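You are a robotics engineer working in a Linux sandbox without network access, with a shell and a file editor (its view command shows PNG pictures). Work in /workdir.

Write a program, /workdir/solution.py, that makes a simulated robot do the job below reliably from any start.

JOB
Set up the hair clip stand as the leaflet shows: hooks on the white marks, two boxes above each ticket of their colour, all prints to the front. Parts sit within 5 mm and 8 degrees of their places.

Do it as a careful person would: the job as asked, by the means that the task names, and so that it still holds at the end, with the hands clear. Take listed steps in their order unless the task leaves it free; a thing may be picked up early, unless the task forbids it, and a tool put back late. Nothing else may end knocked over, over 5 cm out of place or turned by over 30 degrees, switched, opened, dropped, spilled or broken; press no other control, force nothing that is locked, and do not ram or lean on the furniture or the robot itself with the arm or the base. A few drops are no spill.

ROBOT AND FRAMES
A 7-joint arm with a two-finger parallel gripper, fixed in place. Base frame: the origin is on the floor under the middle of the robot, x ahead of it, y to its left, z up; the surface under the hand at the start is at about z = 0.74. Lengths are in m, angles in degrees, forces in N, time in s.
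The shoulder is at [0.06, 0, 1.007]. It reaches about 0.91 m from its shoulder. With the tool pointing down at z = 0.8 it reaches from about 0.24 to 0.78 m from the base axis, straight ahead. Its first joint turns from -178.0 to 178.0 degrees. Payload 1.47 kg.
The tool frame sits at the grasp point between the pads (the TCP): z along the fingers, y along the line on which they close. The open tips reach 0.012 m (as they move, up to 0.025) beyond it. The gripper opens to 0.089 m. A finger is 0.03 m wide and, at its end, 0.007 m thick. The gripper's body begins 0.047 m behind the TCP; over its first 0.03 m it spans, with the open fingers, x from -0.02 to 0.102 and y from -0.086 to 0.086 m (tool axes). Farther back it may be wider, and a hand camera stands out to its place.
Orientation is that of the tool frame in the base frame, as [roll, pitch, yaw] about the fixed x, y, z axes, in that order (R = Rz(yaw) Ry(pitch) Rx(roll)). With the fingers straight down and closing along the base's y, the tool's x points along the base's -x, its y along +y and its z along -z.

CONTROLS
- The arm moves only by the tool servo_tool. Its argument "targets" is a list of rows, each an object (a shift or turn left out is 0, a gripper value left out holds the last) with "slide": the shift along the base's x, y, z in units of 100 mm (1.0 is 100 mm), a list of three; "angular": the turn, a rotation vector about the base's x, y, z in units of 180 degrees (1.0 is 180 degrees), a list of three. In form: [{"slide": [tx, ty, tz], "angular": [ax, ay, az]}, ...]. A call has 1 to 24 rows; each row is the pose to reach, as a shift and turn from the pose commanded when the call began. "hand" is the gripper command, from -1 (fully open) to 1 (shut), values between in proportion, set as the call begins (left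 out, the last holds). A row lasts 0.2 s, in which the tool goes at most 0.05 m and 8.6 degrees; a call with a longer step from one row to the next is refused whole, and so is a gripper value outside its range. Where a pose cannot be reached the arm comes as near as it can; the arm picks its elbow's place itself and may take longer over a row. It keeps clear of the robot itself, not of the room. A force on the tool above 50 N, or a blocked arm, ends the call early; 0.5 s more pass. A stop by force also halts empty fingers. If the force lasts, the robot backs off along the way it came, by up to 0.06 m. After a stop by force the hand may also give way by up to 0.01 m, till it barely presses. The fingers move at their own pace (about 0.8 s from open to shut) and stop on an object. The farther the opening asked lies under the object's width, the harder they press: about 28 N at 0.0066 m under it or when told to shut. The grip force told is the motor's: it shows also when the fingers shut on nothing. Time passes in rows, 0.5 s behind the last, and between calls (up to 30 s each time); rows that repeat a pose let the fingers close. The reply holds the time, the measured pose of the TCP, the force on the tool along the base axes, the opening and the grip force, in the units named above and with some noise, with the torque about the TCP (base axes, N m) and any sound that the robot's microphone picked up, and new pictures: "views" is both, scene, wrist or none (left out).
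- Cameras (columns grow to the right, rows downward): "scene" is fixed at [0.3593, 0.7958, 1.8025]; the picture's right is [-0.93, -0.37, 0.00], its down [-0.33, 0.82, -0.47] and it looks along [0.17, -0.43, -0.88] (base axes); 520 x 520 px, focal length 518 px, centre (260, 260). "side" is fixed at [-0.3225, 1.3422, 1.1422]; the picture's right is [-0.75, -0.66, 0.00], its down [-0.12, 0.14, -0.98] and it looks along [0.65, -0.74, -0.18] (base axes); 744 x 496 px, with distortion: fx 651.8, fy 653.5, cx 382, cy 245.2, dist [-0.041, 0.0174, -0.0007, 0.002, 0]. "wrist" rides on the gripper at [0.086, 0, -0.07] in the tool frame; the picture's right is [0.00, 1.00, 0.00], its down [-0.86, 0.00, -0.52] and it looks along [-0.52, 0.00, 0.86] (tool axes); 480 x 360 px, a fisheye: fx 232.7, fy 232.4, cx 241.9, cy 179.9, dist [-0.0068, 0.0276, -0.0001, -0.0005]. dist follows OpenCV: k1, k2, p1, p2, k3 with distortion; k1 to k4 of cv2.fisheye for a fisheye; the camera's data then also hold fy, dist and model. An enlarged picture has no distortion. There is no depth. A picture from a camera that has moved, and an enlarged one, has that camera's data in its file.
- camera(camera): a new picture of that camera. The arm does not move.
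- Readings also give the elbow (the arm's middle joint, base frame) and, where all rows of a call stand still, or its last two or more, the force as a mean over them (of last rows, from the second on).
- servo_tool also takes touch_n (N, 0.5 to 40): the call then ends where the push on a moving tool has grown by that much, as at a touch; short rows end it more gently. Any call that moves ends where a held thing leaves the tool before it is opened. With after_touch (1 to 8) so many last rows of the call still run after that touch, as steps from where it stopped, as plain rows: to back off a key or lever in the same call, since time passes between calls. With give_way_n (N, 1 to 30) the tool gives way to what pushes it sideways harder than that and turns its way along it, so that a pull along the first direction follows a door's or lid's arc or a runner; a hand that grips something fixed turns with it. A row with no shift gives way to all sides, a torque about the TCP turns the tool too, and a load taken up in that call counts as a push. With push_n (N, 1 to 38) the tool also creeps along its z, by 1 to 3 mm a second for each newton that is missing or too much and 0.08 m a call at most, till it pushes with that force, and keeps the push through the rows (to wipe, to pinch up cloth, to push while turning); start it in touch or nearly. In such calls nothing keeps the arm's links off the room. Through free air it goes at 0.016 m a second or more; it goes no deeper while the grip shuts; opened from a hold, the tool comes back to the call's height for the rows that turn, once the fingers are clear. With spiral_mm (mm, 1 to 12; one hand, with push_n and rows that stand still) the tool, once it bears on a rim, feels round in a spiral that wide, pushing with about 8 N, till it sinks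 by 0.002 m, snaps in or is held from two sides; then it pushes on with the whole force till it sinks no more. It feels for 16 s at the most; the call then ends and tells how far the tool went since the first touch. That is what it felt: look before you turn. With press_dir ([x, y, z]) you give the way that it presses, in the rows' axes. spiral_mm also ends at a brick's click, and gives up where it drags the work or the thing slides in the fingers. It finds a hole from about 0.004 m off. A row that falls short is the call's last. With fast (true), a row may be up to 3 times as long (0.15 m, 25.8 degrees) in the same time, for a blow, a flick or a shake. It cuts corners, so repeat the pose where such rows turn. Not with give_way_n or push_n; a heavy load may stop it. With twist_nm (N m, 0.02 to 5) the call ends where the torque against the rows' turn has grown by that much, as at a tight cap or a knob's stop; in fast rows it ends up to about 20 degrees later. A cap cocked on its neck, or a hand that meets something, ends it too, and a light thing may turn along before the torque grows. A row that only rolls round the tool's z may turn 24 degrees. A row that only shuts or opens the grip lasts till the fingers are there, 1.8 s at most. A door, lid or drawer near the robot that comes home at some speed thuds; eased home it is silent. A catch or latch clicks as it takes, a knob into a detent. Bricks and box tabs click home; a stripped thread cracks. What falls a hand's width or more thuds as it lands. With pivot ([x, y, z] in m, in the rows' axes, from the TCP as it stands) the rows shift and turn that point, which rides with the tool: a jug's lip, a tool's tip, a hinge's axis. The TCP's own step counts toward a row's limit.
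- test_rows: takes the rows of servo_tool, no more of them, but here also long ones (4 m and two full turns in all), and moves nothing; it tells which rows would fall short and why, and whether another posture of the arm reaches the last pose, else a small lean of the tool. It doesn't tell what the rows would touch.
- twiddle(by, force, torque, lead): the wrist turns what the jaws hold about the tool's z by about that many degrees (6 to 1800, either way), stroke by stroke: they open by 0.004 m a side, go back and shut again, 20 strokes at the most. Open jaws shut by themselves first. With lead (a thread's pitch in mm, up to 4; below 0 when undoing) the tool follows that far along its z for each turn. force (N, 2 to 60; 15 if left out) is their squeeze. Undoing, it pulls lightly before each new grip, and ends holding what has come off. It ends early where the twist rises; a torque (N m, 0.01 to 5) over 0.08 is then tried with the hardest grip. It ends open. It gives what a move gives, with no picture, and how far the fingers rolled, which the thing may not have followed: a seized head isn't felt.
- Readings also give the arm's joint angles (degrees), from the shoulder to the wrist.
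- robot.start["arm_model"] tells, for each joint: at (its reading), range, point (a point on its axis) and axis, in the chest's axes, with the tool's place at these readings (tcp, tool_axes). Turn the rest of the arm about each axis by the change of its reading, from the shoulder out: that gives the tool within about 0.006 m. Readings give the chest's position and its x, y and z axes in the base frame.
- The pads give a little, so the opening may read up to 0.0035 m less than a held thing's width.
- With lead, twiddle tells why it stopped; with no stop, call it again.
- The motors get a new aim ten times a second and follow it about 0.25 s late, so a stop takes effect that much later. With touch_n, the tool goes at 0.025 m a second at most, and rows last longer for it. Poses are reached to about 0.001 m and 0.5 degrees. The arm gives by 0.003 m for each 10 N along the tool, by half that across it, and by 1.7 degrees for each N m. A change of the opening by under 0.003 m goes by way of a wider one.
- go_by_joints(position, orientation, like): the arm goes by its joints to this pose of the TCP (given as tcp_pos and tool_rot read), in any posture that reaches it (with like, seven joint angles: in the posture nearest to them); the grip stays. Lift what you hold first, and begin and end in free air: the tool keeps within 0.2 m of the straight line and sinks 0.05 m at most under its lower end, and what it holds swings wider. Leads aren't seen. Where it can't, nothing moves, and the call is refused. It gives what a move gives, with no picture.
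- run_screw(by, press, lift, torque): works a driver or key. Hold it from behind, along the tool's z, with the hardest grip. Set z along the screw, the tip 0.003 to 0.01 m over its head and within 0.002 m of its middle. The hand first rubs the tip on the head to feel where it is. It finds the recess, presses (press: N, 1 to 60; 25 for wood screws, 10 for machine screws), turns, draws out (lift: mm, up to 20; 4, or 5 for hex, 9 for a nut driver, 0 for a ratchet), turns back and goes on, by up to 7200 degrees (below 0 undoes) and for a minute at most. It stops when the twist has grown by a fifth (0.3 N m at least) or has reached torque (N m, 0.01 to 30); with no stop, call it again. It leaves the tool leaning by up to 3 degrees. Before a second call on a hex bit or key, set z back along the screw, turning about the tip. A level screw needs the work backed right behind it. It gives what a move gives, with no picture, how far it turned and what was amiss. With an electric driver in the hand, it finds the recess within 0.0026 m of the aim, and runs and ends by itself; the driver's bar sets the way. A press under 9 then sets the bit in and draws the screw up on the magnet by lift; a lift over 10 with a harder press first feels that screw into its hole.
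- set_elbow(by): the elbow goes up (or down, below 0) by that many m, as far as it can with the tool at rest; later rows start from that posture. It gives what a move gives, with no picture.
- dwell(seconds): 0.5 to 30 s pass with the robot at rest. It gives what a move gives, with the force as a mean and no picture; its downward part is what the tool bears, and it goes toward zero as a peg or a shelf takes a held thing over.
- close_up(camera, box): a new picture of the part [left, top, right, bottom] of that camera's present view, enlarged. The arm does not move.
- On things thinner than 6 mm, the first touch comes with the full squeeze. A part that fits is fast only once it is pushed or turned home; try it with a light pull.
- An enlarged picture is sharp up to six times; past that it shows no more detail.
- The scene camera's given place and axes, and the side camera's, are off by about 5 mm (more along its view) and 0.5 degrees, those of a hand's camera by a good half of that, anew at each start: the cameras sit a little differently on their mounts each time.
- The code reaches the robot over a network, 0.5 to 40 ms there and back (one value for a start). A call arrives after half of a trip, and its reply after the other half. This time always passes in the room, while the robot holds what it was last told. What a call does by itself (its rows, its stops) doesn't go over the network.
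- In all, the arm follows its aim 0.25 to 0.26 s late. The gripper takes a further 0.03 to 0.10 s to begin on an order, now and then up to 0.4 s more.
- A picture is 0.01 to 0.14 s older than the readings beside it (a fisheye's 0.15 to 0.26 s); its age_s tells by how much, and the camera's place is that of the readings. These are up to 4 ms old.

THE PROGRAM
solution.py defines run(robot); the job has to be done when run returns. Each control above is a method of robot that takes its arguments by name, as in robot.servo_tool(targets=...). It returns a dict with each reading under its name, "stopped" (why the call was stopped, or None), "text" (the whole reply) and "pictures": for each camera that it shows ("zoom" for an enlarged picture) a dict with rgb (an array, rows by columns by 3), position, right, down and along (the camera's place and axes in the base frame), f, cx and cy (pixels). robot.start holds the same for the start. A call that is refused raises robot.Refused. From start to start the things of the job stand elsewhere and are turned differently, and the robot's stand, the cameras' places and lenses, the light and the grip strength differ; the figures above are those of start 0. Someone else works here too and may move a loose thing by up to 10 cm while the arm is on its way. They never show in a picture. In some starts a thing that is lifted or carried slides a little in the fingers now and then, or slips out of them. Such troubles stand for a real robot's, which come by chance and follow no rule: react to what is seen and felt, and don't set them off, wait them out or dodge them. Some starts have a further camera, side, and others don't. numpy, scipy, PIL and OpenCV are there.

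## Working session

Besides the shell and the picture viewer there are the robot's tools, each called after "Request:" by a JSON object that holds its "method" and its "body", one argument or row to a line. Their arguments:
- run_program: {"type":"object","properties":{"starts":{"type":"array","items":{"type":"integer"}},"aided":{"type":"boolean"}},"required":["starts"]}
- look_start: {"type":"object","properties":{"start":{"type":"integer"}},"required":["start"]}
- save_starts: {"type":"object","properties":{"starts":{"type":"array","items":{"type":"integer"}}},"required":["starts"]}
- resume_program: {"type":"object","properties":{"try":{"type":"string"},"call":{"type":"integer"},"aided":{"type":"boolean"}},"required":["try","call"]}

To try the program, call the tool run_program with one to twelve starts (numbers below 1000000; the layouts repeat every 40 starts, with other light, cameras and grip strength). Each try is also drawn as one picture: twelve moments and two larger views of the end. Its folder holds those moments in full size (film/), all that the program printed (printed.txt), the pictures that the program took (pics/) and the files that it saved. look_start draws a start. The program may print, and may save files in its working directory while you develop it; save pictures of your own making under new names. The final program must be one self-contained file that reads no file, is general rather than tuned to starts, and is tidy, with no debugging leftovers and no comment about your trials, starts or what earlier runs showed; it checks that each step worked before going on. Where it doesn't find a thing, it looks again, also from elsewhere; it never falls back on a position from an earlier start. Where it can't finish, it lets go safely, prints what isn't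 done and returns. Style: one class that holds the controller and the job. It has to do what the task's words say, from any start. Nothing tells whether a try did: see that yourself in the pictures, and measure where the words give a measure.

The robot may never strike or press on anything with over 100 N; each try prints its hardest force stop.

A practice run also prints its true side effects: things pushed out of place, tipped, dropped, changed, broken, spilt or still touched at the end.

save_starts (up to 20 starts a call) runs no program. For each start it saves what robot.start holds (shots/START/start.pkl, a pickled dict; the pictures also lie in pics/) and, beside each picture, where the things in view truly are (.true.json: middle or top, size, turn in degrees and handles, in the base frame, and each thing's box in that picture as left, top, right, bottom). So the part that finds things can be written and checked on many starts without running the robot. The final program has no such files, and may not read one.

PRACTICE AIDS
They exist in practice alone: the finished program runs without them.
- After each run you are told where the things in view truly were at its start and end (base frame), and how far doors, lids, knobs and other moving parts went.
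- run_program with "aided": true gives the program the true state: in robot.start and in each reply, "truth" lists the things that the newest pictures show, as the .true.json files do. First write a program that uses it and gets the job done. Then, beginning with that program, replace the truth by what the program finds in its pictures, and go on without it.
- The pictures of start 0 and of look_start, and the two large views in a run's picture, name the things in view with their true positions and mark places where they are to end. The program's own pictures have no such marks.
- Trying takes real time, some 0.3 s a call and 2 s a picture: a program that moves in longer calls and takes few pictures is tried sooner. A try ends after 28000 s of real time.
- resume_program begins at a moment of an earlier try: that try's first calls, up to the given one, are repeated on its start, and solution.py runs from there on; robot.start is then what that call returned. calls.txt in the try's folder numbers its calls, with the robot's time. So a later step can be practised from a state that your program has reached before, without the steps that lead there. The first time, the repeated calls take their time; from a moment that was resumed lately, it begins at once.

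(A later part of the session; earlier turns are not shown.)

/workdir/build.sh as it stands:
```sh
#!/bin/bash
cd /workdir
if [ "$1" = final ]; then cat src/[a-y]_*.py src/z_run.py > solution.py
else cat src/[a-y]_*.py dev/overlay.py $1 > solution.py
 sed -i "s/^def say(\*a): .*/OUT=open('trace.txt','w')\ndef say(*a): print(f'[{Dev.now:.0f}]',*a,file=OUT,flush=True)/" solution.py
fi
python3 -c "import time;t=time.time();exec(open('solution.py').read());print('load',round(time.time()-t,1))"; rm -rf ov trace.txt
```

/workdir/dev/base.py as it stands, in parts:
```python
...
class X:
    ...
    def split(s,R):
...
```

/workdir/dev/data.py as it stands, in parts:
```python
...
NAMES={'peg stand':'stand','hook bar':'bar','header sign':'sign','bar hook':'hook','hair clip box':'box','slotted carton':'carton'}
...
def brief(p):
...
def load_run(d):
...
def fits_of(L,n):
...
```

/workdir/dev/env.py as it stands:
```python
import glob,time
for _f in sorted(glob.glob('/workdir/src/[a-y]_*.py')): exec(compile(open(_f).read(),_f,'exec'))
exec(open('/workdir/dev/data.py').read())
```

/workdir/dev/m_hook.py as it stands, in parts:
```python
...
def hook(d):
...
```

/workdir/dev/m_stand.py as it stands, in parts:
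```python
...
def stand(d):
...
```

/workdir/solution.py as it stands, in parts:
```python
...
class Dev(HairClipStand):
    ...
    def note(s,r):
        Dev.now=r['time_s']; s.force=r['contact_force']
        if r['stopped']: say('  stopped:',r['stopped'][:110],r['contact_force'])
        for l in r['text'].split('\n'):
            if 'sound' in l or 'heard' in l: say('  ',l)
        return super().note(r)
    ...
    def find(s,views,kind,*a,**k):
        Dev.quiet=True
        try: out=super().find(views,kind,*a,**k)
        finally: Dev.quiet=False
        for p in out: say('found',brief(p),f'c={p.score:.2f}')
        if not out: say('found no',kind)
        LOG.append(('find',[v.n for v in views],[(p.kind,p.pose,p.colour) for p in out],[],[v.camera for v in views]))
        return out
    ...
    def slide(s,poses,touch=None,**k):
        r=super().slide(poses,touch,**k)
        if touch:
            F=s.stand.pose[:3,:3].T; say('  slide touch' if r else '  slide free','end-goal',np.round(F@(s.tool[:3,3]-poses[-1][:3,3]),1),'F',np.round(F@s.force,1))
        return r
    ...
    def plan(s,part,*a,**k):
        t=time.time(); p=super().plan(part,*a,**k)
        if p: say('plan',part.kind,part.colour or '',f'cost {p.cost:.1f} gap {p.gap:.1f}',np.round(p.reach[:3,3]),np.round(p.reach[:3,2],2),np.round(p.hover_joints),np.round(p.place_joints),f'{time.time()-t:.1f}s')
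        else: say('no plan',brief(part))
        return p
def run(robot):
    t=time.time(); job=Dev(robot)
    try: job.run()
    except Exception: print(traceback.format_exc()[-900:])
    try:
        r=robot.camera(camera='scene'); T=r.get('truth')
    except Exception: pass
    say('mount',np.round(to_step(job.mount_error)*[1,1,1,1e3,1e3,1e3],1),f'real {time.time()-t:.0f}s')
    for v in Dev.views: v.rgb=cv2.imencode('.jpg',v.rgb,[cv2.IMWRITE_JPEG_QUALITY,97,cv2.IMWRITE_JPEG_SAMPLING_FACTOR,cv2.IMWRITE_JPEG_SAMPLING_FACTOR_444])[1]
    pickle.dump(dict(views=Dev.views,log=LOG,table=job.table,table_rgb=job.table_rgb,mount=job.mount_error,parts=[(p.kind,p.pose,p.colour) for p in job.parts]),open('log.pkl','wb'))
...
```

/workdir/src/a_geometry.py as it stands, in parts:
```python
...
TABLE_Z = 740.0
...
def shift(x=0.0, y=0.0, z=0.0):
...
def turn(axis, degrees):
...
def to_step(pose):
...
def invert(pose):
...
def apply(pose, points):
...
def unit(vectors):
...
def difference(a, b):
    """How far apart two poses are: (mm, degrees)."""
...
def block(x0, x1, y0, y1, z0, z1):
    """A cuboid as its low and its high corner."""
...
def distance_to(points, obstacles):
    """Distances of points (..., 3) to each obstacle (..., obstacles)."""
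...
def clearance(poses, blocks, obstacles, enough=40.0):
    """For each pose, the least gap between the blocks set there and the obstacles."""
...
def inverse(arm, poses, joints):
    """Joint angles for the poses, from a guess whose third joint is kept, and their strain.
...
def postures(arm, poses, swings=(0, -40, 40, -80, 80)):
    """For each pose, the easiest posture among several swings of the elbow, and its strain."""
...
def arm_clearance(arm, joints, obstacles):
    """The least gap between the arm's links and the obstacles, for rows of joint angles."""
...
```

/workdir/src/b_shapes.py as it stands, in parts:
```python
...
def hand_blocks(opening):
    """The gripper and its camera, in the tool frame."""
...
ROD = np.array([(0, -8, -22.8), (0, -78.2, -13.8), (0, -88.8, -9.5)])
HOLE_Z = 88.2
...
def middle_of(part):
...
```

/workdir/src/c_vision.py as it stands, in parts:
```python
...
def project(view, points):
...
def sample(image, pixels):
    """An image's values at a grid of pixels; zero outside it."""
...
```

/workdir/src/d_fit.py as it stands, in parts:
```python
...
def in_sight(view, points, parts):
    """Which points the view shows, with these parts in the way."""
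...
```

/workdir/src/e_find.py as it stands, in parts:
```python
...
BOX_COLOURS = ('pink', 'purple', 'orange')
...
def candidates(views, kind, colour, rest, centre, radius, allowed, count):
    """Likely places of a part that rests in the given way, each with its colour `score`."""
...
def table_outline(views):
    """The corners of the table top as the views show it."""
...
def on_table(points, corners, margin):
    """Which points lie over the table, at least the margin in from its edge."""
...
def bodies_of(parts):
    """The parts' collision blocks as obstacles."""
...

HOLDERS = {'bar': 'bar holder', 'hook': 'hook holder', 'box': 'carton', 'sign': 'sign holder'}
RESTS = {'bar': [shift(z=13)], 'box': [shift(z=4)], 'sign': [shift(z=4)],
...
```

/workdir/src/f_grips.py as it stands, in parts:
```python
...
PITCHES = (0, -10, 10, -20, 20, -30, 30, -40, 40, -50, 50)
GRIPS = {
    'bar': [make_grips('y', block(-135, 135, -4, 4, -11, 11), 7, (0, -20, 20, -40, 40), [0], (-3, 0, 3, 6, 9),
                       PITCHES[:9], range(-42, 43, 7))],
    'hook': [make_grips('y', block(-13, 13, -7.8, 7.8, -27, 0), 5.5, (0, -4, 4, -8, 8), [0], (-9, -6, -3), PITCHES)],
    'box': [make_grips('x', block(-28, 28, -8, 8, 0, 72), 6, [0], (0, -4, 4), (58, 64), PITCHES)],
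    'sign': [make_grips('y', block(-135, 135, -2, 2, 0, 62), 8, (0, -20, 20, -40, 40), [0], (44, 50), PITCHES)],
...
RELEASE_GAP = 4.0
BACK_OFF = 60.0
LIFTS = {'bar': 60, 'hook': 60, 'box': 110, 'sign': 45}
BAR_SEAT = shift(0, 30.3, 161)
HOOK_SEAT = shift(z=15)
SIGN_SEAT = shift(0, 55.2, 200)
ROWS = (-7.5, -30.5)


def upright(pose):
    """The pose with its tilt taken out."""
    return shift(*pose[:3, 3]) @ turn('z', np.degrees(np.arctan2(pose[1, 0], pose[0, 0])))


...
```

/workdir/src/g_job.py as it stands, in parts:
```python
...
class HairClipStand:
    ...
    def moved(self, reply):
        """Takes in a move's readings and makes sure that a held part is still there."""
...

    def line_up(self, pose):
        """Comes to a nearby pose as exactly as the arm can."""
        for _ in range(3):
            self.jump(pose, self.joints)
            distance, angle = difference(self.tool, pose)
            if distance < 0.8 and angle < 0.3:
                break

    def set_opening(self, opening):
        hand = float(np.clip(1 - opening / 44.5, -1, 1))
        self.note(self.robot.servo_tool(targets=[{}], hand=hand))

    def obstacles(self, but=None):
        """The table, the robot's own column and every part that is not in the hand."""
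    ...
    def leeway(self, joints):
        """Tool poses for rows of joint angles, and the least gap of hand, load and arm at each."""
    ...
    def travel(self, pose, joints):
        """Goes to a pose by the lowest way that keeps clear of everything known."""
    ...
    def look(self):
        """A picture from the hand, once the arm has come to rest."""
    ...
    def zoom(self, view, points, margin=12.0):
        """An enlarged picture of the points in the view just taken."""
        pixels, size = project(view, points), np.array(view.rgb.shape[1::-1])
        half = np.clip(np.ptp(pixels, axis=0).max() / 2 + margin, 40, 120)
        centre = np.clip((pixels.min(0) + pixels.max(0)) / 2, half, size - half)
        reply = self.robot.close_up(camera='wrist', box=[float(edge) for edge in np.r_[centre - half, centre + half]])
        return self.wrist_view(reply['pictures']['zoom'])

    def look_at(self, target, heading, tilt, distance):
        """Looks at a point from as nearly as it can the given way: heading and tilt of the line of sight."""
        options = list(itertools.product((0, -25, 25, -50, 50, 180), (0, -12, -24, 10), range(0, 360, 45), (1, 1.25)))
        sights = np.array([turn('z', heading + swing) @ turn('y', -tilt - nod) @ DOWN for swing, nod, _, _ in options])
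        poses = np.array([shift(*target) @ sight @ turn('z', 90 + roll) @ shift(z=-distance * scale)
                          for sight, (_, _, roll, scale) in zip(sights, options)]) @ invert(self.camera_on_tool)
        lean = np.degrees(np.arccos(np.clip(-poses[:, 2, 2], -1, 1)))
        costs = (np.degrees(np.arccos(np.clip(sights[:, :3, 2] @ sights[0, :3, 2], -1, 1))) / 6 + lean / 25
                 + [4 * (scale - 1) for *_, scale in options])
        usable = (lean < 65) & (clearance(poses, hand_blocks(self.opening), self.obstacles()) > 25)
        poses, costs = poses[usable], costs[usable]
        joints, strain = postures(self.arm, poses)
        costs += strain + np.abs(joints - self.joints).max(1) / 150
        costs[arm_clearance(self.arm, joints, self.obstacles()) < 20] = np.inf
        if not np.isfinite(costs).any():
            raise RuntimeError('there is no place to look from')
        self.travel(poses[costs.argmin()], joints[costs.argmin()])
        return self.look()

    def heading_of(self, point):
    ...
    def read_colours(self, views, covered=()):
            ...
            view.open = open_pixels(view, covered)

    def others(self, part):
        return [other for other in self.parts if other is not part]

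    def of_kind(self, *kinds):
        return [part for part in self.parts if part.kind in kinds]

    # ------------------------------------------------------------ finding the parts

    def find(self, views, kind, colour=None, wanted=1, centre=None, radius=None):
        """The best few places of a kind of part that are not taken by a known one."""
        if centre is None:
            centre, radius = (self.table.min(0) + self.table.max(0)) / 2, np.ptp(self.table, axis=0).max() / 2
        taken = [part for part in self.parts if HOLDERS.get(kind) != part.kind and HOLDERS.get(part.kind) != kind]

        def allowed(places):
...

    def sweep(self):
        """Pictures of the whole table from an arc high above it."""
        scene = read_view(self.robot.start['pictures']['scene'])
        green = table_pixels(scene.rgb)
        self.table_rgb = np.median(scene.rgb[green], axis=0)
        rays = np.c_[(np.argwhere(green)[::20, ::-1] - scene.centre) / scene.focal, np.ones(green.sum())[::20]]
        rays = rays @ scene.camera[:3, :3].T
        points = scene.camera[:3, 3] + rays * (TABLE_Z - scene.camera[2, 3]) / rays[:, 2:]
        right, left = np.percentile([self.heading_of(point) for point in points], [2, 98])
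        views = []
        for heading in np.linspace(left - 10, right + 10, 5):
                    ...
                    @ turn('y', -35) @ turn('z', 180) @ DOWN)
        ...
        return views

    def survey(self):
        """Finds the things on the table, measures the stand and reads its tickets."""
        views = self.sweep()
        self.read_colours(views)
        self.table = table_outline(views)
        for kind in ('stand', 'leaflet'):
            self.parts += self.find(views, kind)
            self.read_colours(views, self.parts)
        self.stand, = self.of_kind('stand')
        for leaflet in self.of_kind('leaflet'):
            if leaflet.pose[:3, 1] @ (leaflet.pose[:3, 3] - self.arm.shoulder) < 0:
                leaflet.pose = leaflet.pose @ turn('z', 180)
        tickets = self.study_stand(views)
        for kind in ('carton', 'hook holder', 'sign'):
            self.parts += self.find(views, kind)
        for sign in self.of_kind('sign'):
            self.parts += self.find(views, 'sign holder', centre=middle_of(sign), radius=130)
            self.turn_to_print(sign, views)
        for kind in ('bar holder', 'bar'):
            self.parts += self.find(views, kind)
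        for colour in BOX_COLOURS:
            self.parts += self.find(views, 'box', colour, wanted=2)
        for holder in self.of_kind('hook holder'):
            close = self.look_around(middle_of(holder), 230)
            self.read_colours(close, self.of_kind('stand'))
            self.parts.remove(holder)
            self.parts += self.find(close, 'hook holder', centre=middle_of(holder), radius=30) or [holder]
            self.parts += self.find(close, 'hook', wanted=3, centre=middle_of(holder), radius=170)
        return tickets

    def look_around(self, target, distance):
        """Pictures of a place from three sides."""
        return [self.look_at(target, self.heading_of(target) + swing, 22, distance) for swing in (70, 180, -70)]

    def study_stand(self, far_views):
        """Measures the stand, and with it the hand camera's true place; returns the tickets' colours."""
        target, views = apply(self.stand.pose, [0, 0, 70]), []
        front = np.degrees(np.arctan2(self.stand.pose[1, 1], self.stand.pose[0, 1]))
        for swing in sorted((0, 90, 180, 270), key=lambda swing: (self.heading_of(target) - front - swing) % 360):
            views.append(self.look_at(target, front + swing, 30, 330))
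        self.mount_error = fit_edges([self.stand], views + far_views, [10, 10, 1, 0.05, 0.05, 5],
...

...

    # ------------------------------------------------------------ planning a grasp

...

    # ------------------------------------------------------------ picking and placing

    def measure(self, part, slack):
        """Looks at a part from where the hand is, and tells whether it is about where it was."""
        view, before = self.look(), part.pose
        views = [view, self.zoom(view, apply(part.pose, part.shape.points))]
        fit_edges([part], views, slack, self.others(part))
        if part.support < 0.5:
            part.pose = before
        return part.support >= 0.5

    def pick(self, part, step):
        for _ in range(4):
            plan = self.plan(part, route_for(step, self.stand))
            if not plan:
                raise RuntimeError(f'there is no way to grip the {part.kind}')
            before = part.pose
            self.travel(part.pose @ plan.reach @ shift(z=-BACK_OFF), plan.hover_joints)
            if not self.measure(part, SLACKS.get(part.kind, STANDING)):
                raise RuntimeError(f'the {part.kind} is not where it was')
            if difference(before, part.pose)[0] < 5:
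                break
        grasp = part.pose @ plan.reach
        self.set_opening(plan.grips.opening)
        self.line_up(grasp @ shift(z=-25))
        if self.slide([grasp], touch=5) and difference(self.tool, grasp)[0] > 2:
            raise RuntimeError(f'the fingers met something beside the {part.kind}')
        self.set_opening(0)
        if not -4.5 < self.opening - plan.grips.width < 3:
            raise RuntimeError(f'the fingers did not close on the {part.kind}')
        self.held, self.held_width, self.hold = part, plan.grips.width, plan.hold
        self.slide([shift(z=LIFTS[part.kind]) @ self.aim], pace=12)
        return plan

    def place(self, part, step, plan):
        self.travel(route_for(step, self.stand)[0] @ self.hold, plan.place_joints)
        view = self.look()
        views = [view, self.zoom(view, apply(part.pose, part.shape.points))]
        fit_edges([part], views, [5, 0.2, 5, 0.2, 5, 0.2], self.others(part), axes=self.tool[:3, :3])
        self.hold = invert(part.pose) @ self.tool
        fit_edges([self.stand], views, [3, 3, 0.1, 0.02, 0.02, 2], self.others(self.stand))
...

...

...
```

```bash
cd /workdir; cat > /tmp/t.py <<'EOF'
exec(open('/workdir/dev/env.py').read())
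def rect(v,pose,xr,y,zr,k=4):
    X,Z=np.meshgrid(np.arange(*xr,1/k),np.arange(zr[1],zr[0],-1/k)); P=apply(pose,np.dstack([X,X*0+y,Z]))
    im=sample(v.rgb,project(v,P))[...,::-1].copy(); im=(255*(im/255)**.7).astype(np.uint8)
    for z in range(0,zr[1],10): cv2.line(im,(0,int((zr[1]-z)*k)),(6,int((zr[1]-z)*k)),(0,255,0))
    return im
ims=[];t=[]
for d,n in (('012_start20',40),('012_start20',46),('013_start13',55),('013_start15',55),('013_start15',59)):
    L=load_run(d); e=fits_of(L,n)[0]; v=L['views'][n]; p=e[2][0][1]; y=8*np.sign((invert(p)@v.camera)[1,3])
    ims.append(rect(v,p,(-30,30),y,(0,75)))
    if n<59 and n!=46:
        st=[q for q in L['parts'] if q[0]=='stand'][0][1]; t.append(rect(L['views'][9],st,(-150,150),-75,(0,40)))
cv2.imwrite('v/a.png',np.vstack([np.hstack(ims)]+t))
EOF
python3 /tmp/t.py
```

```text
(no output)
```

View /workdir/v/a.png

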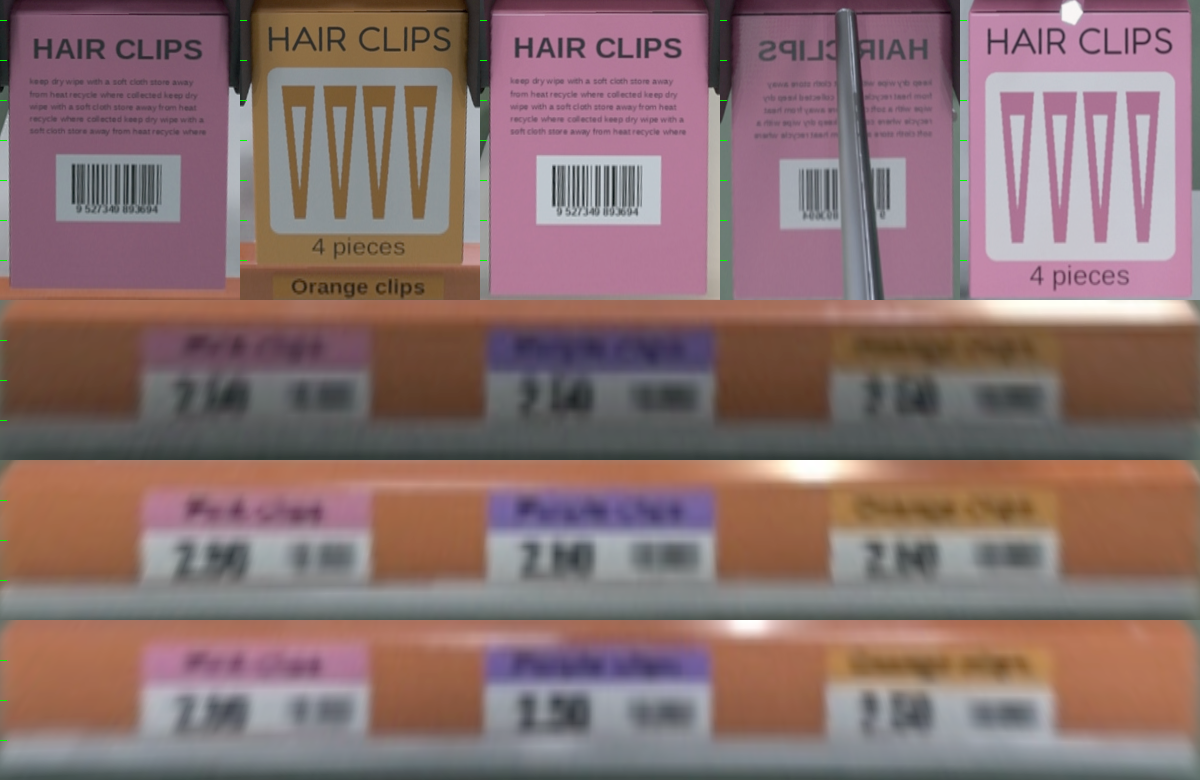

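```bash
cd /workdir; python3 - <<'EOF'
import re
p='src/e_find.py'; s=open(p).read()
i=s.index("HOLDERS = {")
s=s[:i]+'''def colour_share(views, part, points, colours, parts):
    """The share of these colours on points of a part's face, and how many of the points are seen."""
    points, shares = apply(part.pose, points), []
    for view in views:
        seen = in_sight(view, points, parts) & (np.abs(unit(view.camera[:3, 3] - points) @ part.pose[:3, 1]) > 0.25)
        if seen.any():
            pixels = project(view, points[seen])[None]
            shares += list(sum(sample(view.colours[colour], pixels)[0] for colour in colours))
    return (np.mean(shares) if shares else 0.0), len(shares)


def patch(x0, x1, y, z0, z1):
    return np.array(list(itertools.product(np.linspace(x0, x1, 17), [y], np.linspace(z0, z1, 7))))


def print_evidence(views, part, parts):
    """Above zero where the views show a part's print on the front of its model, below where on the back.

    A box has a white window on its front only, and the sign is white on its back only.
    """
    half, depth, low, high, limit, sense = (21, 8.3, 39, 56, 0.3, 1) if part.kind == 'box' else (120, 2.3, 25, 58, 0.6, -1)
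    evidence = 0.0
    for side in (-1, 1):
        white, seen = colour_share(views, part, patch(-half, half, side * depth, low, high), ('white', 'table'), parts)
        evidence -= side * sense * (white - limit) * min(1, seen / 100)
    return evidence


def apart(a, b):
    return np.linalg.norm(middle_of(a) - middle_of(b)) > 22


HOLDERS = {'bar': 'bar holder', 'hook': 'hook holder', 'box': 'carton', 'sign': 'sign holder'}
HOLDER_SEATS = {'bar': shift(z=15), 'hook': shift(z=49), 'box': shift(z=4), 'sign': shift(z=4)}
RESTS = {'bar': [shift(z=13)], 'box': [shift(z=4)], 'sign': [shift(z=4)],
         'hook': [shift(z=49), shift(z=38) @ turn('x', 17), shift(z=29) @ turn('x', -5)]}
FALLEN = {'bar': [shift(z=4) @ turn('x', 90)], 'box': [shift(z=8) @ turn('x', 90)],
          'sign': [shift(z=2) @ turn('x', 90)],
          'hook': [shift(z=14) @ turn('x', 8) @ turn('y', side) for side in (90, -90)]}

# How far off a part may be, along and about three axes.
LEVEL = [5, 5, 0.3, 0.1, 0.1, 3]
STANDING = [5, 5, 1.5, 0.2, 0.2, 3]
LOOSE = [4, 4, 4, 6, 6, 4]


'''
open(p,'w').write(s)

p='src/f_grips.py'; s=open(p).read()
s=s.replace("(0, -4, 4), (58, 64), PITCHES)","(0, -3, 3, -6, 6), (58, 64, 69), PITCHES)")
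s=s.replace("block(-13, 13, -7.8, 7.8, -27, 0), 5.5","block(-13, 13, -7.8, 7.8, -26, 0), 5.5")
s=s.replace("LIFTS = {'bar': 60, 'hook': 60, 'box': 110, 'sign': 45}","LIFTS = {'bar': 80, 'hook': 60, 'box': 110, 'sign': 70}")
i=s.index("def upright(pose)")
s=s[:i]+'''def seat_of(step, stand):
    """Where a step's part belongs, in the stand's frame."""
    if step.kind in ('bar', 'sign'):
        return BAR_SEAT if step.kind == 'bar' else SIGN_SEAT
    if step.kind == 'hook':
        bar = apply(invert(stand.pose), step.base.part.pose[:3, 3])
        return shift(bar[0] / 2 + step.x, bar[1], BAR_SEAT[2, 3]) @ HOOK_SEAT
    return on_rod(step, stand, step.y) @ shift(z=-HOLE_PLAY)


def on_rod(step, stand, y):
    """A box's pose in the stand's frame with its hole centred on its hook's rod, or ahead of it."""
    rod = apply(invert(stand.pose) @ step.base.part.pose, ROD)[::-1]
    return shift(np.interp(y, rod[:, 1], rod[:, 0]), y, np.interp(y, rod[:, 1], rod[:, 2]) - HOLE_Z)


def route_for(step, stand):
    """The poses that a step's part passes through: waiting, lined up, on its way, and in its place."""
    seat = seat_of(step, stand)
    if step.kind == 'box':
        bend, tip = apply(invert(stand.pose) @ step.base.part.pose, ROD)[1:, 1]
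        stops = [on_rod(step, stand, y) for y in (tip - 20, tip - 8, tip, bend, step.y)]
    else:
        stops = [shift(0, y, z) @ seat for y, z in APPROACHES[step.kind]]
    return [stand.pose @ stop for stop in stops + [seat]]


'''
s=s.replace("ROWS = (-7.5, -30.5)\n","ROWS = (-6.7, -29.7)\nHOLE_PLAY = 4.2\nAPPROACHES = {'bar': ((-12, 65), (-2, 24), (0, 24)), 'hook': ((0, 45), (0, 30)), 'sign': ((0, 42), (0, 26))}\n")
open(p,'w').write(s)

p='src/g_job.py'; s=open(p).read()
a=s.index("    def line_up(self"); b=s.index("    def set_opening")
s=s[:a]+'''    def trim(self):
        """Takes out what the arm has left between its aim and its place."""
        for _ in range(2):
            miss = self.aim[:3, 3] - self.tool[:3, 3]
            if not 0.7 < np.linalg.norm(miss) < 5:
                break
            self.moved(self.robot.servo_tool(targets=[{'slide': list(0.8 * miss / 100)}] * 2))

    def line_up(self, pose):
        """Comes to a nearby pose in free air as exactly as the arm can."""
        self.jump(pose, inverse(self.arm, pose[None], self.joints[None])[0][0])
        self.trim()

'''+s[b:]
s=s.replace("""        usable = (lean < 65) & (clearance(poses, hand_blocks(self.opening), self.obstacles()) > 25)
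        poses, costs = poses[usable], costs[usable]
        joints, strain = postures(self.arm, poses)
        costs += strain + np.abs(joints - self.joints).max(1) / 150
        costs[arm_clearance(self.arm, joints, self.obstacles()) < 20] = np.inf
""","""        wrists = poses[:, :3, 3] - 150 * poses[:, :3, 2]
        indoors = on_table(wrists, self.table, 70) | (np.linalg.norm((wrists - self.arm.shoulder)[:, :2], axis=1) < 500)
        poses, costs = poses[indoors & (lean < 65)], costs[indoors & (lean < 65)]
        joints, strain = postures(self.arm, poses)
        costs += strain + np.abs(joints - self.joints).max(1) / 150
        costs[self.leeway(joints)[1] < 25] = np.inf
""")
a=s.index("    # ------------------------------------------------------------ finding the parts"); b=s.index("    def sweep(self)")
s=s[:a]+'''    def loose(self, kind, colour):
        return [part for part in self.of_kind(kind) if part.colour == colour and not part.mounted]

    def look_closely(self, part):
        """A picture of a part from where the hand is, and an enlarged one."""
        view = self.look()
        return [view, self.zoom(view, apply(part.pose, part.shape.points))]

    def look_around(self, target, distance):
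        """Pictures of a place from three sides."""
        return [self.look_at(target, self.heading_of(target) + swing, 22, distance) for swing in (70, 180, -70)]

    def refit(self, part, views, slack, **options):
        """Fits a part to the views, and tells whether it is about where it was taken to be."""
        before = part.pose
        fit_edges([part], views, slack, self.others(part), **options)
        if part.support < 0.55:
            part.pose = before
        elif part is self.stand:
            for mounted in self.parts:
                mounted.pose = part.pose @ invert(before) @ mounted.pose if mounted.mounted else mounted.pose
        return part.support >= 0.55

    def turn_to_print(self, part, views):
        """Turns a part's model round if the views show its print on the other side; tells if it did."""
        self.read_colours(views[:1] if views[-1].fisheye is None else views)
        wrong = part.kind in ('box', 'sign') and print_evidence(
            [view for view in views if view.fisheye is not None], part, self.parts) < -0.08
        if wrong:
            part.pose = part.pose @ turn('z', 180)
        return wrong

    # ------------------------------------------------------------ finding the parts

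    def find(self, views, kind, colour=None, wanted=1, centre=None, radius=None):
        """The best few places of a kind of part, over the whole table or, from close views, about a centre."""
        close = centre is not None and kind in HOLDERS
        if centre is None:
            centre, radius = (self.table.min(0) + self.table.max(0)) / 2, np.ptp(self.table, axis=0).max() / 2
        taken = [part for part in self.parts if HOLDERS.get(kind) != part.kind and HOLDERS.get(part.kind) != kind
                 and not part.mounted and part is not self.held]

        def allowed(places):
            free = on_table(places, self.table, -40 if kind == 'leaflet' else -10)
            return free & (distance_to(places + [0, 0, 5], bodies_of(taken)).min(-1) > 4) if taken else free

        found = [part for rest in RESTS.get(kind, [np.eye(4)]) + (FALLEN[kind] if close else [])
                 for part in candidates(views, kind, colour, rest, centre, radius, allowed, 2 + 2 * wanted)]
        for part in found:
            fit_edges([part], views, LOOSE if close else STANDING, self.parts if close else self.of_kind('stand'))
        best = []
        for part in sorted(found, key=lambda part: -part.score - part.support):
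            if part.score + part.support > 0.9 and all(apart(part, other) for other in best + self.of_kind(kind)):
                best.append(part)
        for part in best[:wanted]:
            if kind in ('box', 'sign', 'leaflet') and part.pose[:2, 1] @ (part.pose[:3, 3] - self.arm.shoulder)[:2] < 0:
                part.pose = part.pose @ turn('z', 180)
        return best[:wanted]

'''+s[b:]
a=s.index("    def survey(self)"); b=s.index("    # ------------------------------------------------------------ planning a grasp")
s=s[:a]+'''    def survey(self):
        """Finds the things on the table, measures the stand and reads its tickets."""
        views = self.sweep()
        self.read_colours(views)
        self.table = table_outline(views)
        for kind in ('stand', 'leaflet'):
            self.parts += self.find(views, kind)
            self.read_colours(views, self.parts)
        self.stand, = self.of_kind('stand')
        tickets = self.study_stand(views)
        for kind in ('carton', 'hook holder', 'sign'):
            self.parts += self.find(views, kind)
        for sign in self.of_kind('sign'):
            self.parts += self.find(views, 'sign holder', centre=middle_of(sign), radius=130)
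            self.turn_to_print(sign, views)
        for kind in ('bar holder', 'bar'):
            self.parts += self.find(views, kind)
        for colour in BOX_COLOURS:
            self.parts += self.find(views, 'box', colour, wanted=2)
        for holder in self.of_kind('hook holder'):
            self.take_stock(middle_of(holder), 'hook')
        return tickets

    def take_stock(self, place, kind):
        """Looks closely round a place, and there finds anew the loose parts of a kind, and their holder."""
        views = self.look_around(np.r_[place[:2], TABLE_Z + 25], 240 if kind == 'hook' else 310)
        self.read_colours(views, self.of_kind('stand', 'leaflet'))
        for part in self.of_kind(HOLDERS[kind], kind):
            if not part.mounted and np.linalg.norm((middle_of(part) - place)[:2]) < 170:
                self.parts.remove(part)
        for sort, colour, count in STOCK[kind]:
            missing = count - sum(part.colour == colour for part in self.of_kind(sort))
            if missing:
                self.parts += self.find(views, sort, colour, missing, place, 200)
        for part in self.of_kind(kind):
            if not part.mounted:
                self.turn_to_print(part, views)

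    def search(self, step, last_place):
        """Looks for a step's part where it was last, then at its holder, the stand and all over the table."""
        places = [last_place] if last_place is not None else []
        places += [middle_of(part) for part in self.of_kind(HOLDERS[step.kind]) + [self.stand]]
        places += [apply(shift(*self.arm.shoulder) @ turn('z', heading), [radius, 0, 0])
                   for radius in (450, 680) for heading in range(-180, 180, 30)]
        done = []
        for place in places:
            if on_table(place, self.table, -20) and all(np.linalg.norm((place - old)[:2]) > 110 for old in done):
                done.append(place)
                self.take_stock(place, step.kind)
                if self.loose(step.kind, step.colour):
                    return
        raise RuntimeError(f'no {step.kind} was found')

    def study_stand(self, far_views):
        """Measures the stand, and with it the hand camera's true place; returns the tickets' colours."""
        target, views = apply(self.stand.pose, [0, 0, 70]), []
        front = np.degrees(np.arctan2(self.stand.pose[1, 1], self.stand.pose[0, 1]))
        for swing in sorted((0, 90, 180, 270), key=lambda swing: (self.heading_of(target) - front - swing) % 360):
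            views.append(self.look_at(target, front + swing, 30, 330))
        self.mount_error = fit_edges([self.stand], views + far_views, [10, 10, 1, 0.05, 0.05, 5],
                                     mount_slack=[3, 3, 4, 0.4, 0.4, 0.4], reaches=(8, 6, 4, 3, 2, 1.5, 1, 1, 1))
        views = [self.look_at(apply(self.stand.pose, [0, -72, 25]), front, 40, 230)]
        self.read_colours(views)
        shares = {(x, colour): colour_share(views, self.stand, patch(x - 26, x + 26, -75.3, 24, 31), [colour], [])[0]
                  for x in MARKS for colour in BOX_COLOURS}
        self.shares = shares
        return dict(max((list(zip(MARKS, order)) for order in itertools.permutations(BOX_COLOURS)),
                        key=lambda tickets: sum(shares[ticket] for ticket in tickets)))

'''+s[b:]
a=s.index("    # ------------------------------------------------------------ picking and placing")
s=s[:a]+'''    # ------------------------------------------------------------ picking and placing

    def hover(self, part, route):
        """Brings the open hand over a part, as a fresh look shows it, and returns the plan for its grasp."""
        for _ in range(4):
            plan, before = self.plan(part, route), part.pose
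            if not plan:
                raise RuntimeError(f'there is no way to grip the {part.kind}')
            self.set_opening(plan.grips.opening)
            self.travel(part.pose @ plan.reach @ shift(z=-BACK_OFF), plan.hover_joints)
            if not self.refit(part, self.look_closely(part), LEVEL):
                raise RuntimeError(f'the {part.kind} is not where it was')
            if difference(before, part.pose)[0] < 5:
                return plan
        raise RuntimeError(f'the {part.kind} could not be measured')

    def grasp(self, part, plan):
        pose = part.pose @ plan.reach
        self.line_up(pose @ shift(z=-30))
        if self.slide([pose], touch=5) and difference(self.tool, pose)[0] > 2:
            raise RuntimeError(f'the fingers met something beside the {part.kind}')
        self.trim()
        self.set_opening(0)
        if not -4.5 < self.opening - plan.grips.width < 3:
            raise RuntimeError(f'the fingers did not close on the {part.kind}')
        miss = (invert(self.aim) @ self.tool)[:3, 3] * [1, 0, 1]
        self.held, self.held_width, self.hold = part, plan.grips.width, plan.hold @ shift(*miss)

    def measure_held(self, views):
        """Finds out whether the held part has slid or turned between the pads."""
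        part, across = self.held, self.tool[:3, 1]
        level = unit(np.cross(across, [0, 0, 1]) + 1e-3 * self.tool[:3, 0])
        axes, long = np.transpose([level, across, np.cross(level, across)]), part.kind in ('bar', 'sign')
        if not (self.refit(part, views, [3, 0.1, 5, 0.1, 3, 0.1] if long else [0.3, 0.1, 5, 0.1, 0.2, 0.1], axes=axes)
                or self.refit(part, views, [8, 0.1, 10, 0.1, 10, 0.1], axes=axes, reaches=(12, 9, 7, 5, 3, 2, 1.5, 1, 1))):
            raise RuntimeError(f'the {part.kind} has shifted too far in the fingers')
        self.hold = invert(part.pose) @ self.tool

    def insert(self, route):
        """Takes the held part along a route into its place, feeling to either side if it catches."""
        for nudge in (0, 1, -1, 2, -2):
            poses = [shift(*nudge * route[-1][:3, 1]) @ pose @ self.hold for pose in route]
            self.line_up(poses[1])
            self.slide(poses[2:-1] + [shift(z=-1.5) @ poses[-1]], touch=7, pace=5)
            if difference(self.tool, poses[-1])[0] < 4:
                return
            self.slide([poses[1]], pace=5)
        raise RuntimeError(f'the {self.held.kind} did not go in')

    def release(self):
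        self.held = None
        self.set_opening(self.held_width + 2 * RELEASE_GAP)
        self.slide([self.aim @ shift(z=-BACK_OFF)], pace=12)

    def mount(self, part, step):
        plan = self.hover(part, route_for(step, self.stand))
        self.grasp(part, plan)
        self.slide([shift(z=LIFTS[part.kind]) @ self.aim], pace=12)
        self.travel(route_for(step, self.stand)[0] @ self.hold, plan.place_joints)
        views = self.look_closely(part)
        self.measure_held(views)
        if self.turn_to_print(part, views):
            self.hold = invert(part.pose) @ self.tool
            raise RuntimeError(f'the {part.kind} faces the wrong way')
        if not self.refit(self.stand, views, [3, 3, 0.1, 0.02, 0.02, 2]):
            raise RuntimeError('the stand is not where it was')
        self.insert(route_for(step, self.stand))
        self.release()
        part.mounted, step.part = True, part
        self.check(step)

    def check(self, step):
        """Measures a part that has just been let go; tells how far it is from its place (mm, degrees)."""
        part, seat = step.part, self.stand.pose @ seat_of(step, self.stand)
        part.pose = shift(z=seat[2, 3] - part.pose[2, 3]) @ part.pose
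        views = self.look_closely(part)
        if not self.refit(part, views, SEATED[part.kind], axes=seat[:3, :3]):
            part.mounted, step.part = False, None
            raise RuntimeError(f'the {part.kind} is not in its place')

    def recover(self, part, step):
        """Gets the hand free after a mishap and finds the part again."""
        if self.held:
            raise SystemError('held')
        self.set_opening(min(89, max(self.opening, GRIPS[step.kind][0].opening)))
        self.slide([shift(z=60) @ self.aim], touch=10)
        self.set_opening(89)
        if part in self.parts:
            self.parts.remove(part)
        self.search(step, middle_of(part))

    def list_steps(self, tickets):
        """The leaflet's steps, in their order."""
        bar = Record(kind='bar', colour=None, part=None)
        hooks = [Record(kind='hook', colour=None, part=None, base=bar, x=x) for x in (MARKS[1], MARKS[0], MARKS[2])]
        boxes = [Record(kind='box', colour=tickets[hook.x], part=None, base=hook, y=y) for y in ROWS for hook in hooks]
        return [bar, *hooks, *boxes, Record(kind='sign', colour=None, part=None)]

    def run(self):
        self.steps = self.list_steps(self.survey())
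        for step in self.steps:
            for _ in range(3):
                if not self.loose(step.kind, step.colour):
                    self.search(step, None)
                route = route_for(step, self.stand)
                plans = [(self.plan(part, route), part) for part in self.loose(step.kind, step.colour)]
                part = min(plans, key=lambda pair: pair[0].cost if pair[0] else np.inf)[1]
                try:
                    self.mount(part, step)
                    break
                except RuntimeError as trouble:
                    print(f'{trouble}; looking again')
                    self.recover(part, step)
            else:
                return
'''
open(p,'w').write(s)
p='src/e_find.py'; s=open(p).read()
s=s.replace("HOLDER_SEATS =","""STOCK = {kind: [(holder, None, 1), (kind, None, 3 if kind == 'hook' else 1)] for kind, holder in HOLDERS.items()}
STOCK['box'][1:] = [('box', colour, 2) for colour in BOX_COLOURS]
HOLDER_SEATS =""")
s=s.replace("LOOSE = [4, 4, 4, 6, 6, 4]\n","""LOOSE = [4, 4, 4, 6, 6, 4]
SEATED = {'bar': [2, 1, 0.3, 1, 0.3, 0.3], 'hook': [3, 1, 0.3, 2, 0.1, 2], 'box': [3, 4, 0.3, 1, 2, 3],
          'sign': [2, 1, 0.3, 1, 0.3, 0.3]}
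""")
open(p,'w').write(s)
EOF
cat > dev/overlay.py <<'EOF'


# ================= development overlay
import pickle, time, os, traceback
exec(open('/workdir/dev/data.py').read())
LOG=[]; TRUTH={}
_fit=fit_edges; _ev=print_evidence; _print=print
def say(*a): print(f'[{Dev.now:.0f}]',*a,flush=True)
def print(*a,**k):
    if 'file' not in k: say('PRINT',*a)
    _print(*a,**k)
def true_err(p):
    c=[x for x in Dev.truth if NAMES.get(x['name'],x['name'])==p.kind]
    if not c: return ''
    m=middle_of(p); x=min(c,key=lambda x:np.linalg.norm(np.multiply(x['centre'],1000)-m))
    return f"ERR {np.round(p.pose[:3,:3].T@(m-np.multiply(x['centre'],1000)),1)} y{x['yaw']:.0f} t{x['tilt']:.0f}"
def print_evidence(views,part,parts):
    e=_ev(views,part,parts); say('  print',part.kind,f'{e:.2f}'); return e
def fit_edges(parts,views,slack,others=(),**kw):
    before=[p.pose for p in parts]; m=_fit(parts,views,slack,others,**kw)
    if not Dev.quiet:
        for p,b in zip(parts,before):
            d=to_step(invert(b)@p.pose); say('  fit',brief(p),'d',np.round(d[:3],1),np.round(np.degrees(d[3:]),1),'v',[v.n for v in views][:3],true_err(p))
        LOG.append(('fit',[v.n for v in views],[(p.kind,p.pose,p.colour) for p in parts],[(p.kind,p.pose,p.colour) for p in others],[v.camera for v in views],before))
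    return m
class Spy:
    def __init__(s,robot): s.r=robot; s.calls=0; s.start=robot.start; s.Refused=robot.Refused
    def __getattr__(s,n):
        f=getattr(s.r,n)
        def g(**k):
            s.calls+=1; r=f(**k)
            if r.get('truth') and n!='close_up':
                old=Dev.all_truth; Dev.truth=r['truth']
                for x in r['truth']:
                    if not any(y['name']==x['name'] and np.linalg.norm(np.subtract(y['centre'],x['centre']))<0.004 for y in old):
                        old.append(x)
                        if Dev.surveyed and not(Dev.job.held and NAMES.get(x['name'])==Dev.job.held.kind and np.linalg.norm(np.multiply(x['centre'],1000)-middle_of(Dev.job.held))<30): say('  TRUTH new',x['name'],x['centre'],x['yaw'],x['tilt'])
            return r
        return g
class Dev(HairClipStand):
    now=0; quiet=False; views=[]; truth=[]; all_truth=[]; surveyed=False
    def note(s,r):
        Dev.now=r['time_s']; s.force=r['contact_force']
        if r['stopped']: say('  stopped:',r['stopped'][:110],r['contact_force'],'at',r['tcp_pos'],'call',s.robot.calls)
        for l in r['text'].split('\n'):
            if 'sound' in l or 'heard' in l: say('  ',l)
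        return super().note(r)
    def survey(s):
        t=super().survey(); Dev.surveyed=True; say('tickets',list(t.values()),np.round([v for v in getattr(s,'shares',{}).values()],2)); return t
    def wrist_view(s,pic):
        v=super().wrist_view(pic); v.n=len(Dev.views); Dev.views.append(Record(**vars(v))); return v
    def find(s,views,kind,*a,**k):
        Dev.quiet=True; t=time.time()
        try: out=super().find(views,kind,*a,**k)
        finally: Dev.quiet=False
        for p in out: say('found',brief(p),f'c={p.score:.2f}','v',views[0].n,true_err(p))
        if not out: say('found no',kind)
        LOG.append(('find',[v.n for v in views],[(p.kind,p.pose,p.colour) for p in out],[(p.kind,p.pose,p.colour,p.mounted) for p in s.parts],[v.camera for v in views]))
        return out
    def jump(s,pose,q):
        q0=s.joints; super().jump(pose,q); e=to_step(invert(pose)@s.tool)
        if np.abs(s.joints-q).max()>20 or np.linalg.norm(e[:3])>2: say('  jump',np.round(q),'got',np.round(s.joints),'err',np.round(e[:3],1),np.round(np.degrees(e[3:]),2))
    def trim(s):
        a=s.tool[:3,3]-s.aim[:3,3]; super().trim(); b=s.tool[:3,3]-s.aim[:3,3]
        if np.any(a!=b): say('  trim',np.round(a,1),np.round(b,1))
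    def slide(s,poses,touch=None,**k):
        r=super().slide(poses,touch,**k)
        if touch:
            F=s.stand.pose[:3,:3].T; say('  slide touch' if r else '  slide free','end-goal',np.round(F@(s.tool[:3,3]-poses[-1][:3,3]),1),'F',np.round(F@s.force,1))
        return r
    def set_opening(s,o):
        super().set_opening(o)
        if o==0: say('  grip',round(s.opening,1),'F',s.force)
    def hover(s,part,*a,**k):
        say('== hover',brief(part),'call',s.robot.calls); p=super().hover(part,*a,**k)
        say('plan',f'cost {p.cost:.1f} gap {p.gap:.1f}',np.round(p.reach[:3,3]),np.round(p.reach[:3,2],2),np.round(p.hover_joints),np.round(p.place_joints)); return p
    def check(s,step,*a,**k):
        r=super().check(step,*a,**k)
        if step.part:
            e=invert(s.stand.pose)@step.part.pose; say('  placed',step.kind,np.round(apply(e,step.part.shape.middle),1),np.round(Rotation.from_matrix(e[:3,:3]).as_euler('xyz',degrees=True),1))
        return r
def run(robot):
    t=time.time(); job=Dev.job=Dev(Spy(robot))
    try: job.run()
    except Exception: print(traceback.format_exc()[-600:])
    say('mount',np.round(to_step(job.mount_error)*[1,1,1,1e3,1e3,1e3],1),f'real {time.time()-t:.0f}s')
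    for v in Dev.views: v.rgb=cv2.imencode('.jpg',v.rgb,[cv2.IMWRITE_JPEG_QUALITY,95,cv2.IMWRITE_JPEG_SAMPLING_FACTOR,cv2.IMWRITE_JPEG_SAMPLING_FACTOR_444])[1]
    pickle.dump(dict(views=Dev.views,log=LOG,table=job.table,table_rgb=job.table_rgb,mount=job.mount_error,parts=[(p.kind,p.pose,p.colour) for p in job.parts],mounted=[p.mounted for p in job.parts],arm=job.arm,truth=Dev.all_truth),open('log.pkl','wb'))
EOF
./build.sh
```

```text
load 0.9
```

Request:
{"method": "run_program", "body": {
  "starts": [12,20],
  "aided": true
}}

```text
start 12: the program ran to its end; ended at 280 s after 204 calls; force stops 0; side effects: hung orange is still touched; picture: runs/014_start12/film.png
truly, at the start (base frame, m): peg stand middle [0.525, 0.159, 0.85], turned -137.0 degrees; hook bar middle [0.419, 0.554, 0.755], turned 3.0 degrees; header sign middle [0.438, -0.305, 0.775], turned -155.0 degrees; bar hook middle [0.372, 0.419, 0.773], turned 7.0 degrees; hair clip box middle [0.364, -0.123, 0.794], turned -96.0 degrees; hair clip box middle [0.496, -0.137, 0.794], turned -96.0 degrees; bar hook middle [0.427, 0.425, 0.773], turned 7.0 degrees; hair clip box middle [0.321, -0.119, 0.794], turned -96.0 degrees; hair clip box middle [0.452, -0.132, 0.794], turned -96.0 degrees; bar hook middle [0.482, 0.431, 0.773], turned 7.0 degrees; hair clip box middle [0.408, -0.128, 0.794], turned -96.0 degrees; hair clip box middle [0.539, -0.141, 0.794], turned -96.0 degrees; slotted carton middle [0.43, -0.13, 0.756], turned -96.0 degrees; sign holder middle [0.438, -0.305, 0.75], turned 25.0 degrees
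truly, at the end (base frame, m): peg stand middle [0.525, 0.159, 0.85], turned -137.0 degrees; hook bar middle [0.545, 0.136, 0.901], turned 43.0 degrees; header sign middle [0.438, -0.305, 0.775], turned -155.0 degrees; bar hook middle [0.456, 0.109, 0.898], turned -137.0 degrees; hair clip box middle [0.364, -0.123, 0.794], turned -96.0 degrees; hair clip box middle [0.583, 0.22, 0.853], turned -137.0 degrees; bar hook middle [0.58, 0.224, 0.898], turned -137.0 degrees; hair clip box middle [0.32, -0.119, 0.794], turned -96.0 degrees; hair clip box middle [0.52, 0.162, 0.853], turned -137.0 degrees; bar hook middle [0.517, 0.165, 0.898], turned -137.0 degrees; hair clip box middle [0.408, -0.128, 0.794], turned -96.0 degrees; hair clip box middle [0.419, 0.151, 0.868], turned -137.0 degrees; slotted carton middle [0.43, -0.13, 0.756], turned -96.0 degrees; hook holder middle [0.423, 0.454, 0.762], turned 6.0 degrees; bar holder middle [0.419, 0.554, 0.745], turned 3.0 degrees
the box is not where it was; looking again
the box did not go in; looking again
self.insert(route_for(step, self.stand))
    ~~~~~~~~~~~^^^^^^^^^^^^^^^^^^^^^^^^^^^^^
  File "solution.py", line 1162, in insert
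    raise RuntimeError(f'the {self.held.kind} did not go in')
RuntimeError: the box did not go in

During handling of the above exception, another exception occurred:

Traceback (most recent call last):
  File "solution.py", line 1314, in run
    try: job.run()
         ~~~~~~~^^
  File "solution.py", line 1227, in run
    self.recover(part, step)
    ~~~~~~~~~~~~^^^^^^^^^^^^
  File "solution.py", line 1198, in recover
    raise SystemError('held')
SystemError: held

start 20: the program ran to its end; ended at 301 s after 220 calls; force stops 0; side effects: hung purple is still touched; picture: runs/014_start20/film.png
truly, at the start (base frame, m): peg stand middle [0.481, 0.221, 0.85], turned 86.0 degrees; hook bar middle [0.421, 0.612, 0.755], turned 2.0 degrees; header sign middle [0.461, -0.23, 0.775], turned -173.0 degrees; bar hook middle [0.395, 0.466, 0.773], turned -7.0 degrees; hair clip box middle [0.358, -0.124, 0.794], turned -72.0 degrees; hair clip box middle [0.484, -0.084, 0.794], turned -72.0 degrees; bar hook middle [0.449, 0.46, 0.773], turned -7.0 degrees; hair clip box middle [0.316, -0.138, 0.794], turned -72.0 degrees; hair clip box middle [0.442, -0.097, 0.794], turned -72.0 degrees; bar hook middle [0.504, 0.454, 0.773], turned -7.0 degrees; hair clip box middle [0.4, -0.111, 0.794], turned -72.0 degrees; hair clip box middle [0.526, -0.07, 0.794], turned -72.0 degrees
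truly, at the end (base frame, m): peg stand middle [0.481, 0.221, 0.85], turned 86.0 degrees; hook bar middle [0.451, 0.224, 0.901], turned -94.0 degrees; header sign middle [0.461, -0.23, 0.775], turned -173.0 degrees; bar hook middle [0.486, 0.135, 0.898], turned 86.0 degrees; hair clip box middle [0.358, -0.124, 0.794], turned -72.0 degrees; hair clip box middle [0.481, 0.135, 0.853], turned 86.0 degrees; bar hook middle [0.497, 0.305, 0.898], turned 86.0 degrees; hair clip box middle [0.548, 0.216, 0.868], turned 86.0 degrees; hair clip box middle [0.487, 0.22, 0.853], turned 86.0 degrees; bar hook middle [0.492, 0.22, 0.898], turned 86.0 degrees; hair clip box middle [0.4, -0.111, 0.794], turned -72.0 degrees; hair clip box middle [0.492, 0.305, 0.853], turned 86.0 degrees; hook holder middle [0.453, 0.489, 0.762], turned -7.0 degrees; slotted carton middle [0.421, -0.104, 0.756], turned -72.0 degrees; leaflet middle [0.837, 0.533, 0.873], turned -90.0 degrees; bar holder middle [0.421, 0.612, 0.745], turned 2.0 degrees
the box did not go in; looking again
self.insert(route_for(step, self.stand))
    ~~~~~~~~~~~^^^^^^^^^^^^^^^^^^^^^^^^^^^^^
  File "solution.py", line 1162, in insert
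    raise RuntimeError(f'the {self.held.kind} did not go in')
RuntimeError: the box did not go in

During handling of the above exception, another exception occurred:

Traceback (most recent call last):
  File "solution.py", line 1314, in run
    try: job.run()
         ~~~~~~~^^
  File "solution.py", line 1227, in run
    self.recover(part, step)
    ~~~~~~~~~~~~^^^^^^^^^^^^
  File "solution.py", line 1198, in recover
    raise SystemError('held')
SystemError: held
```

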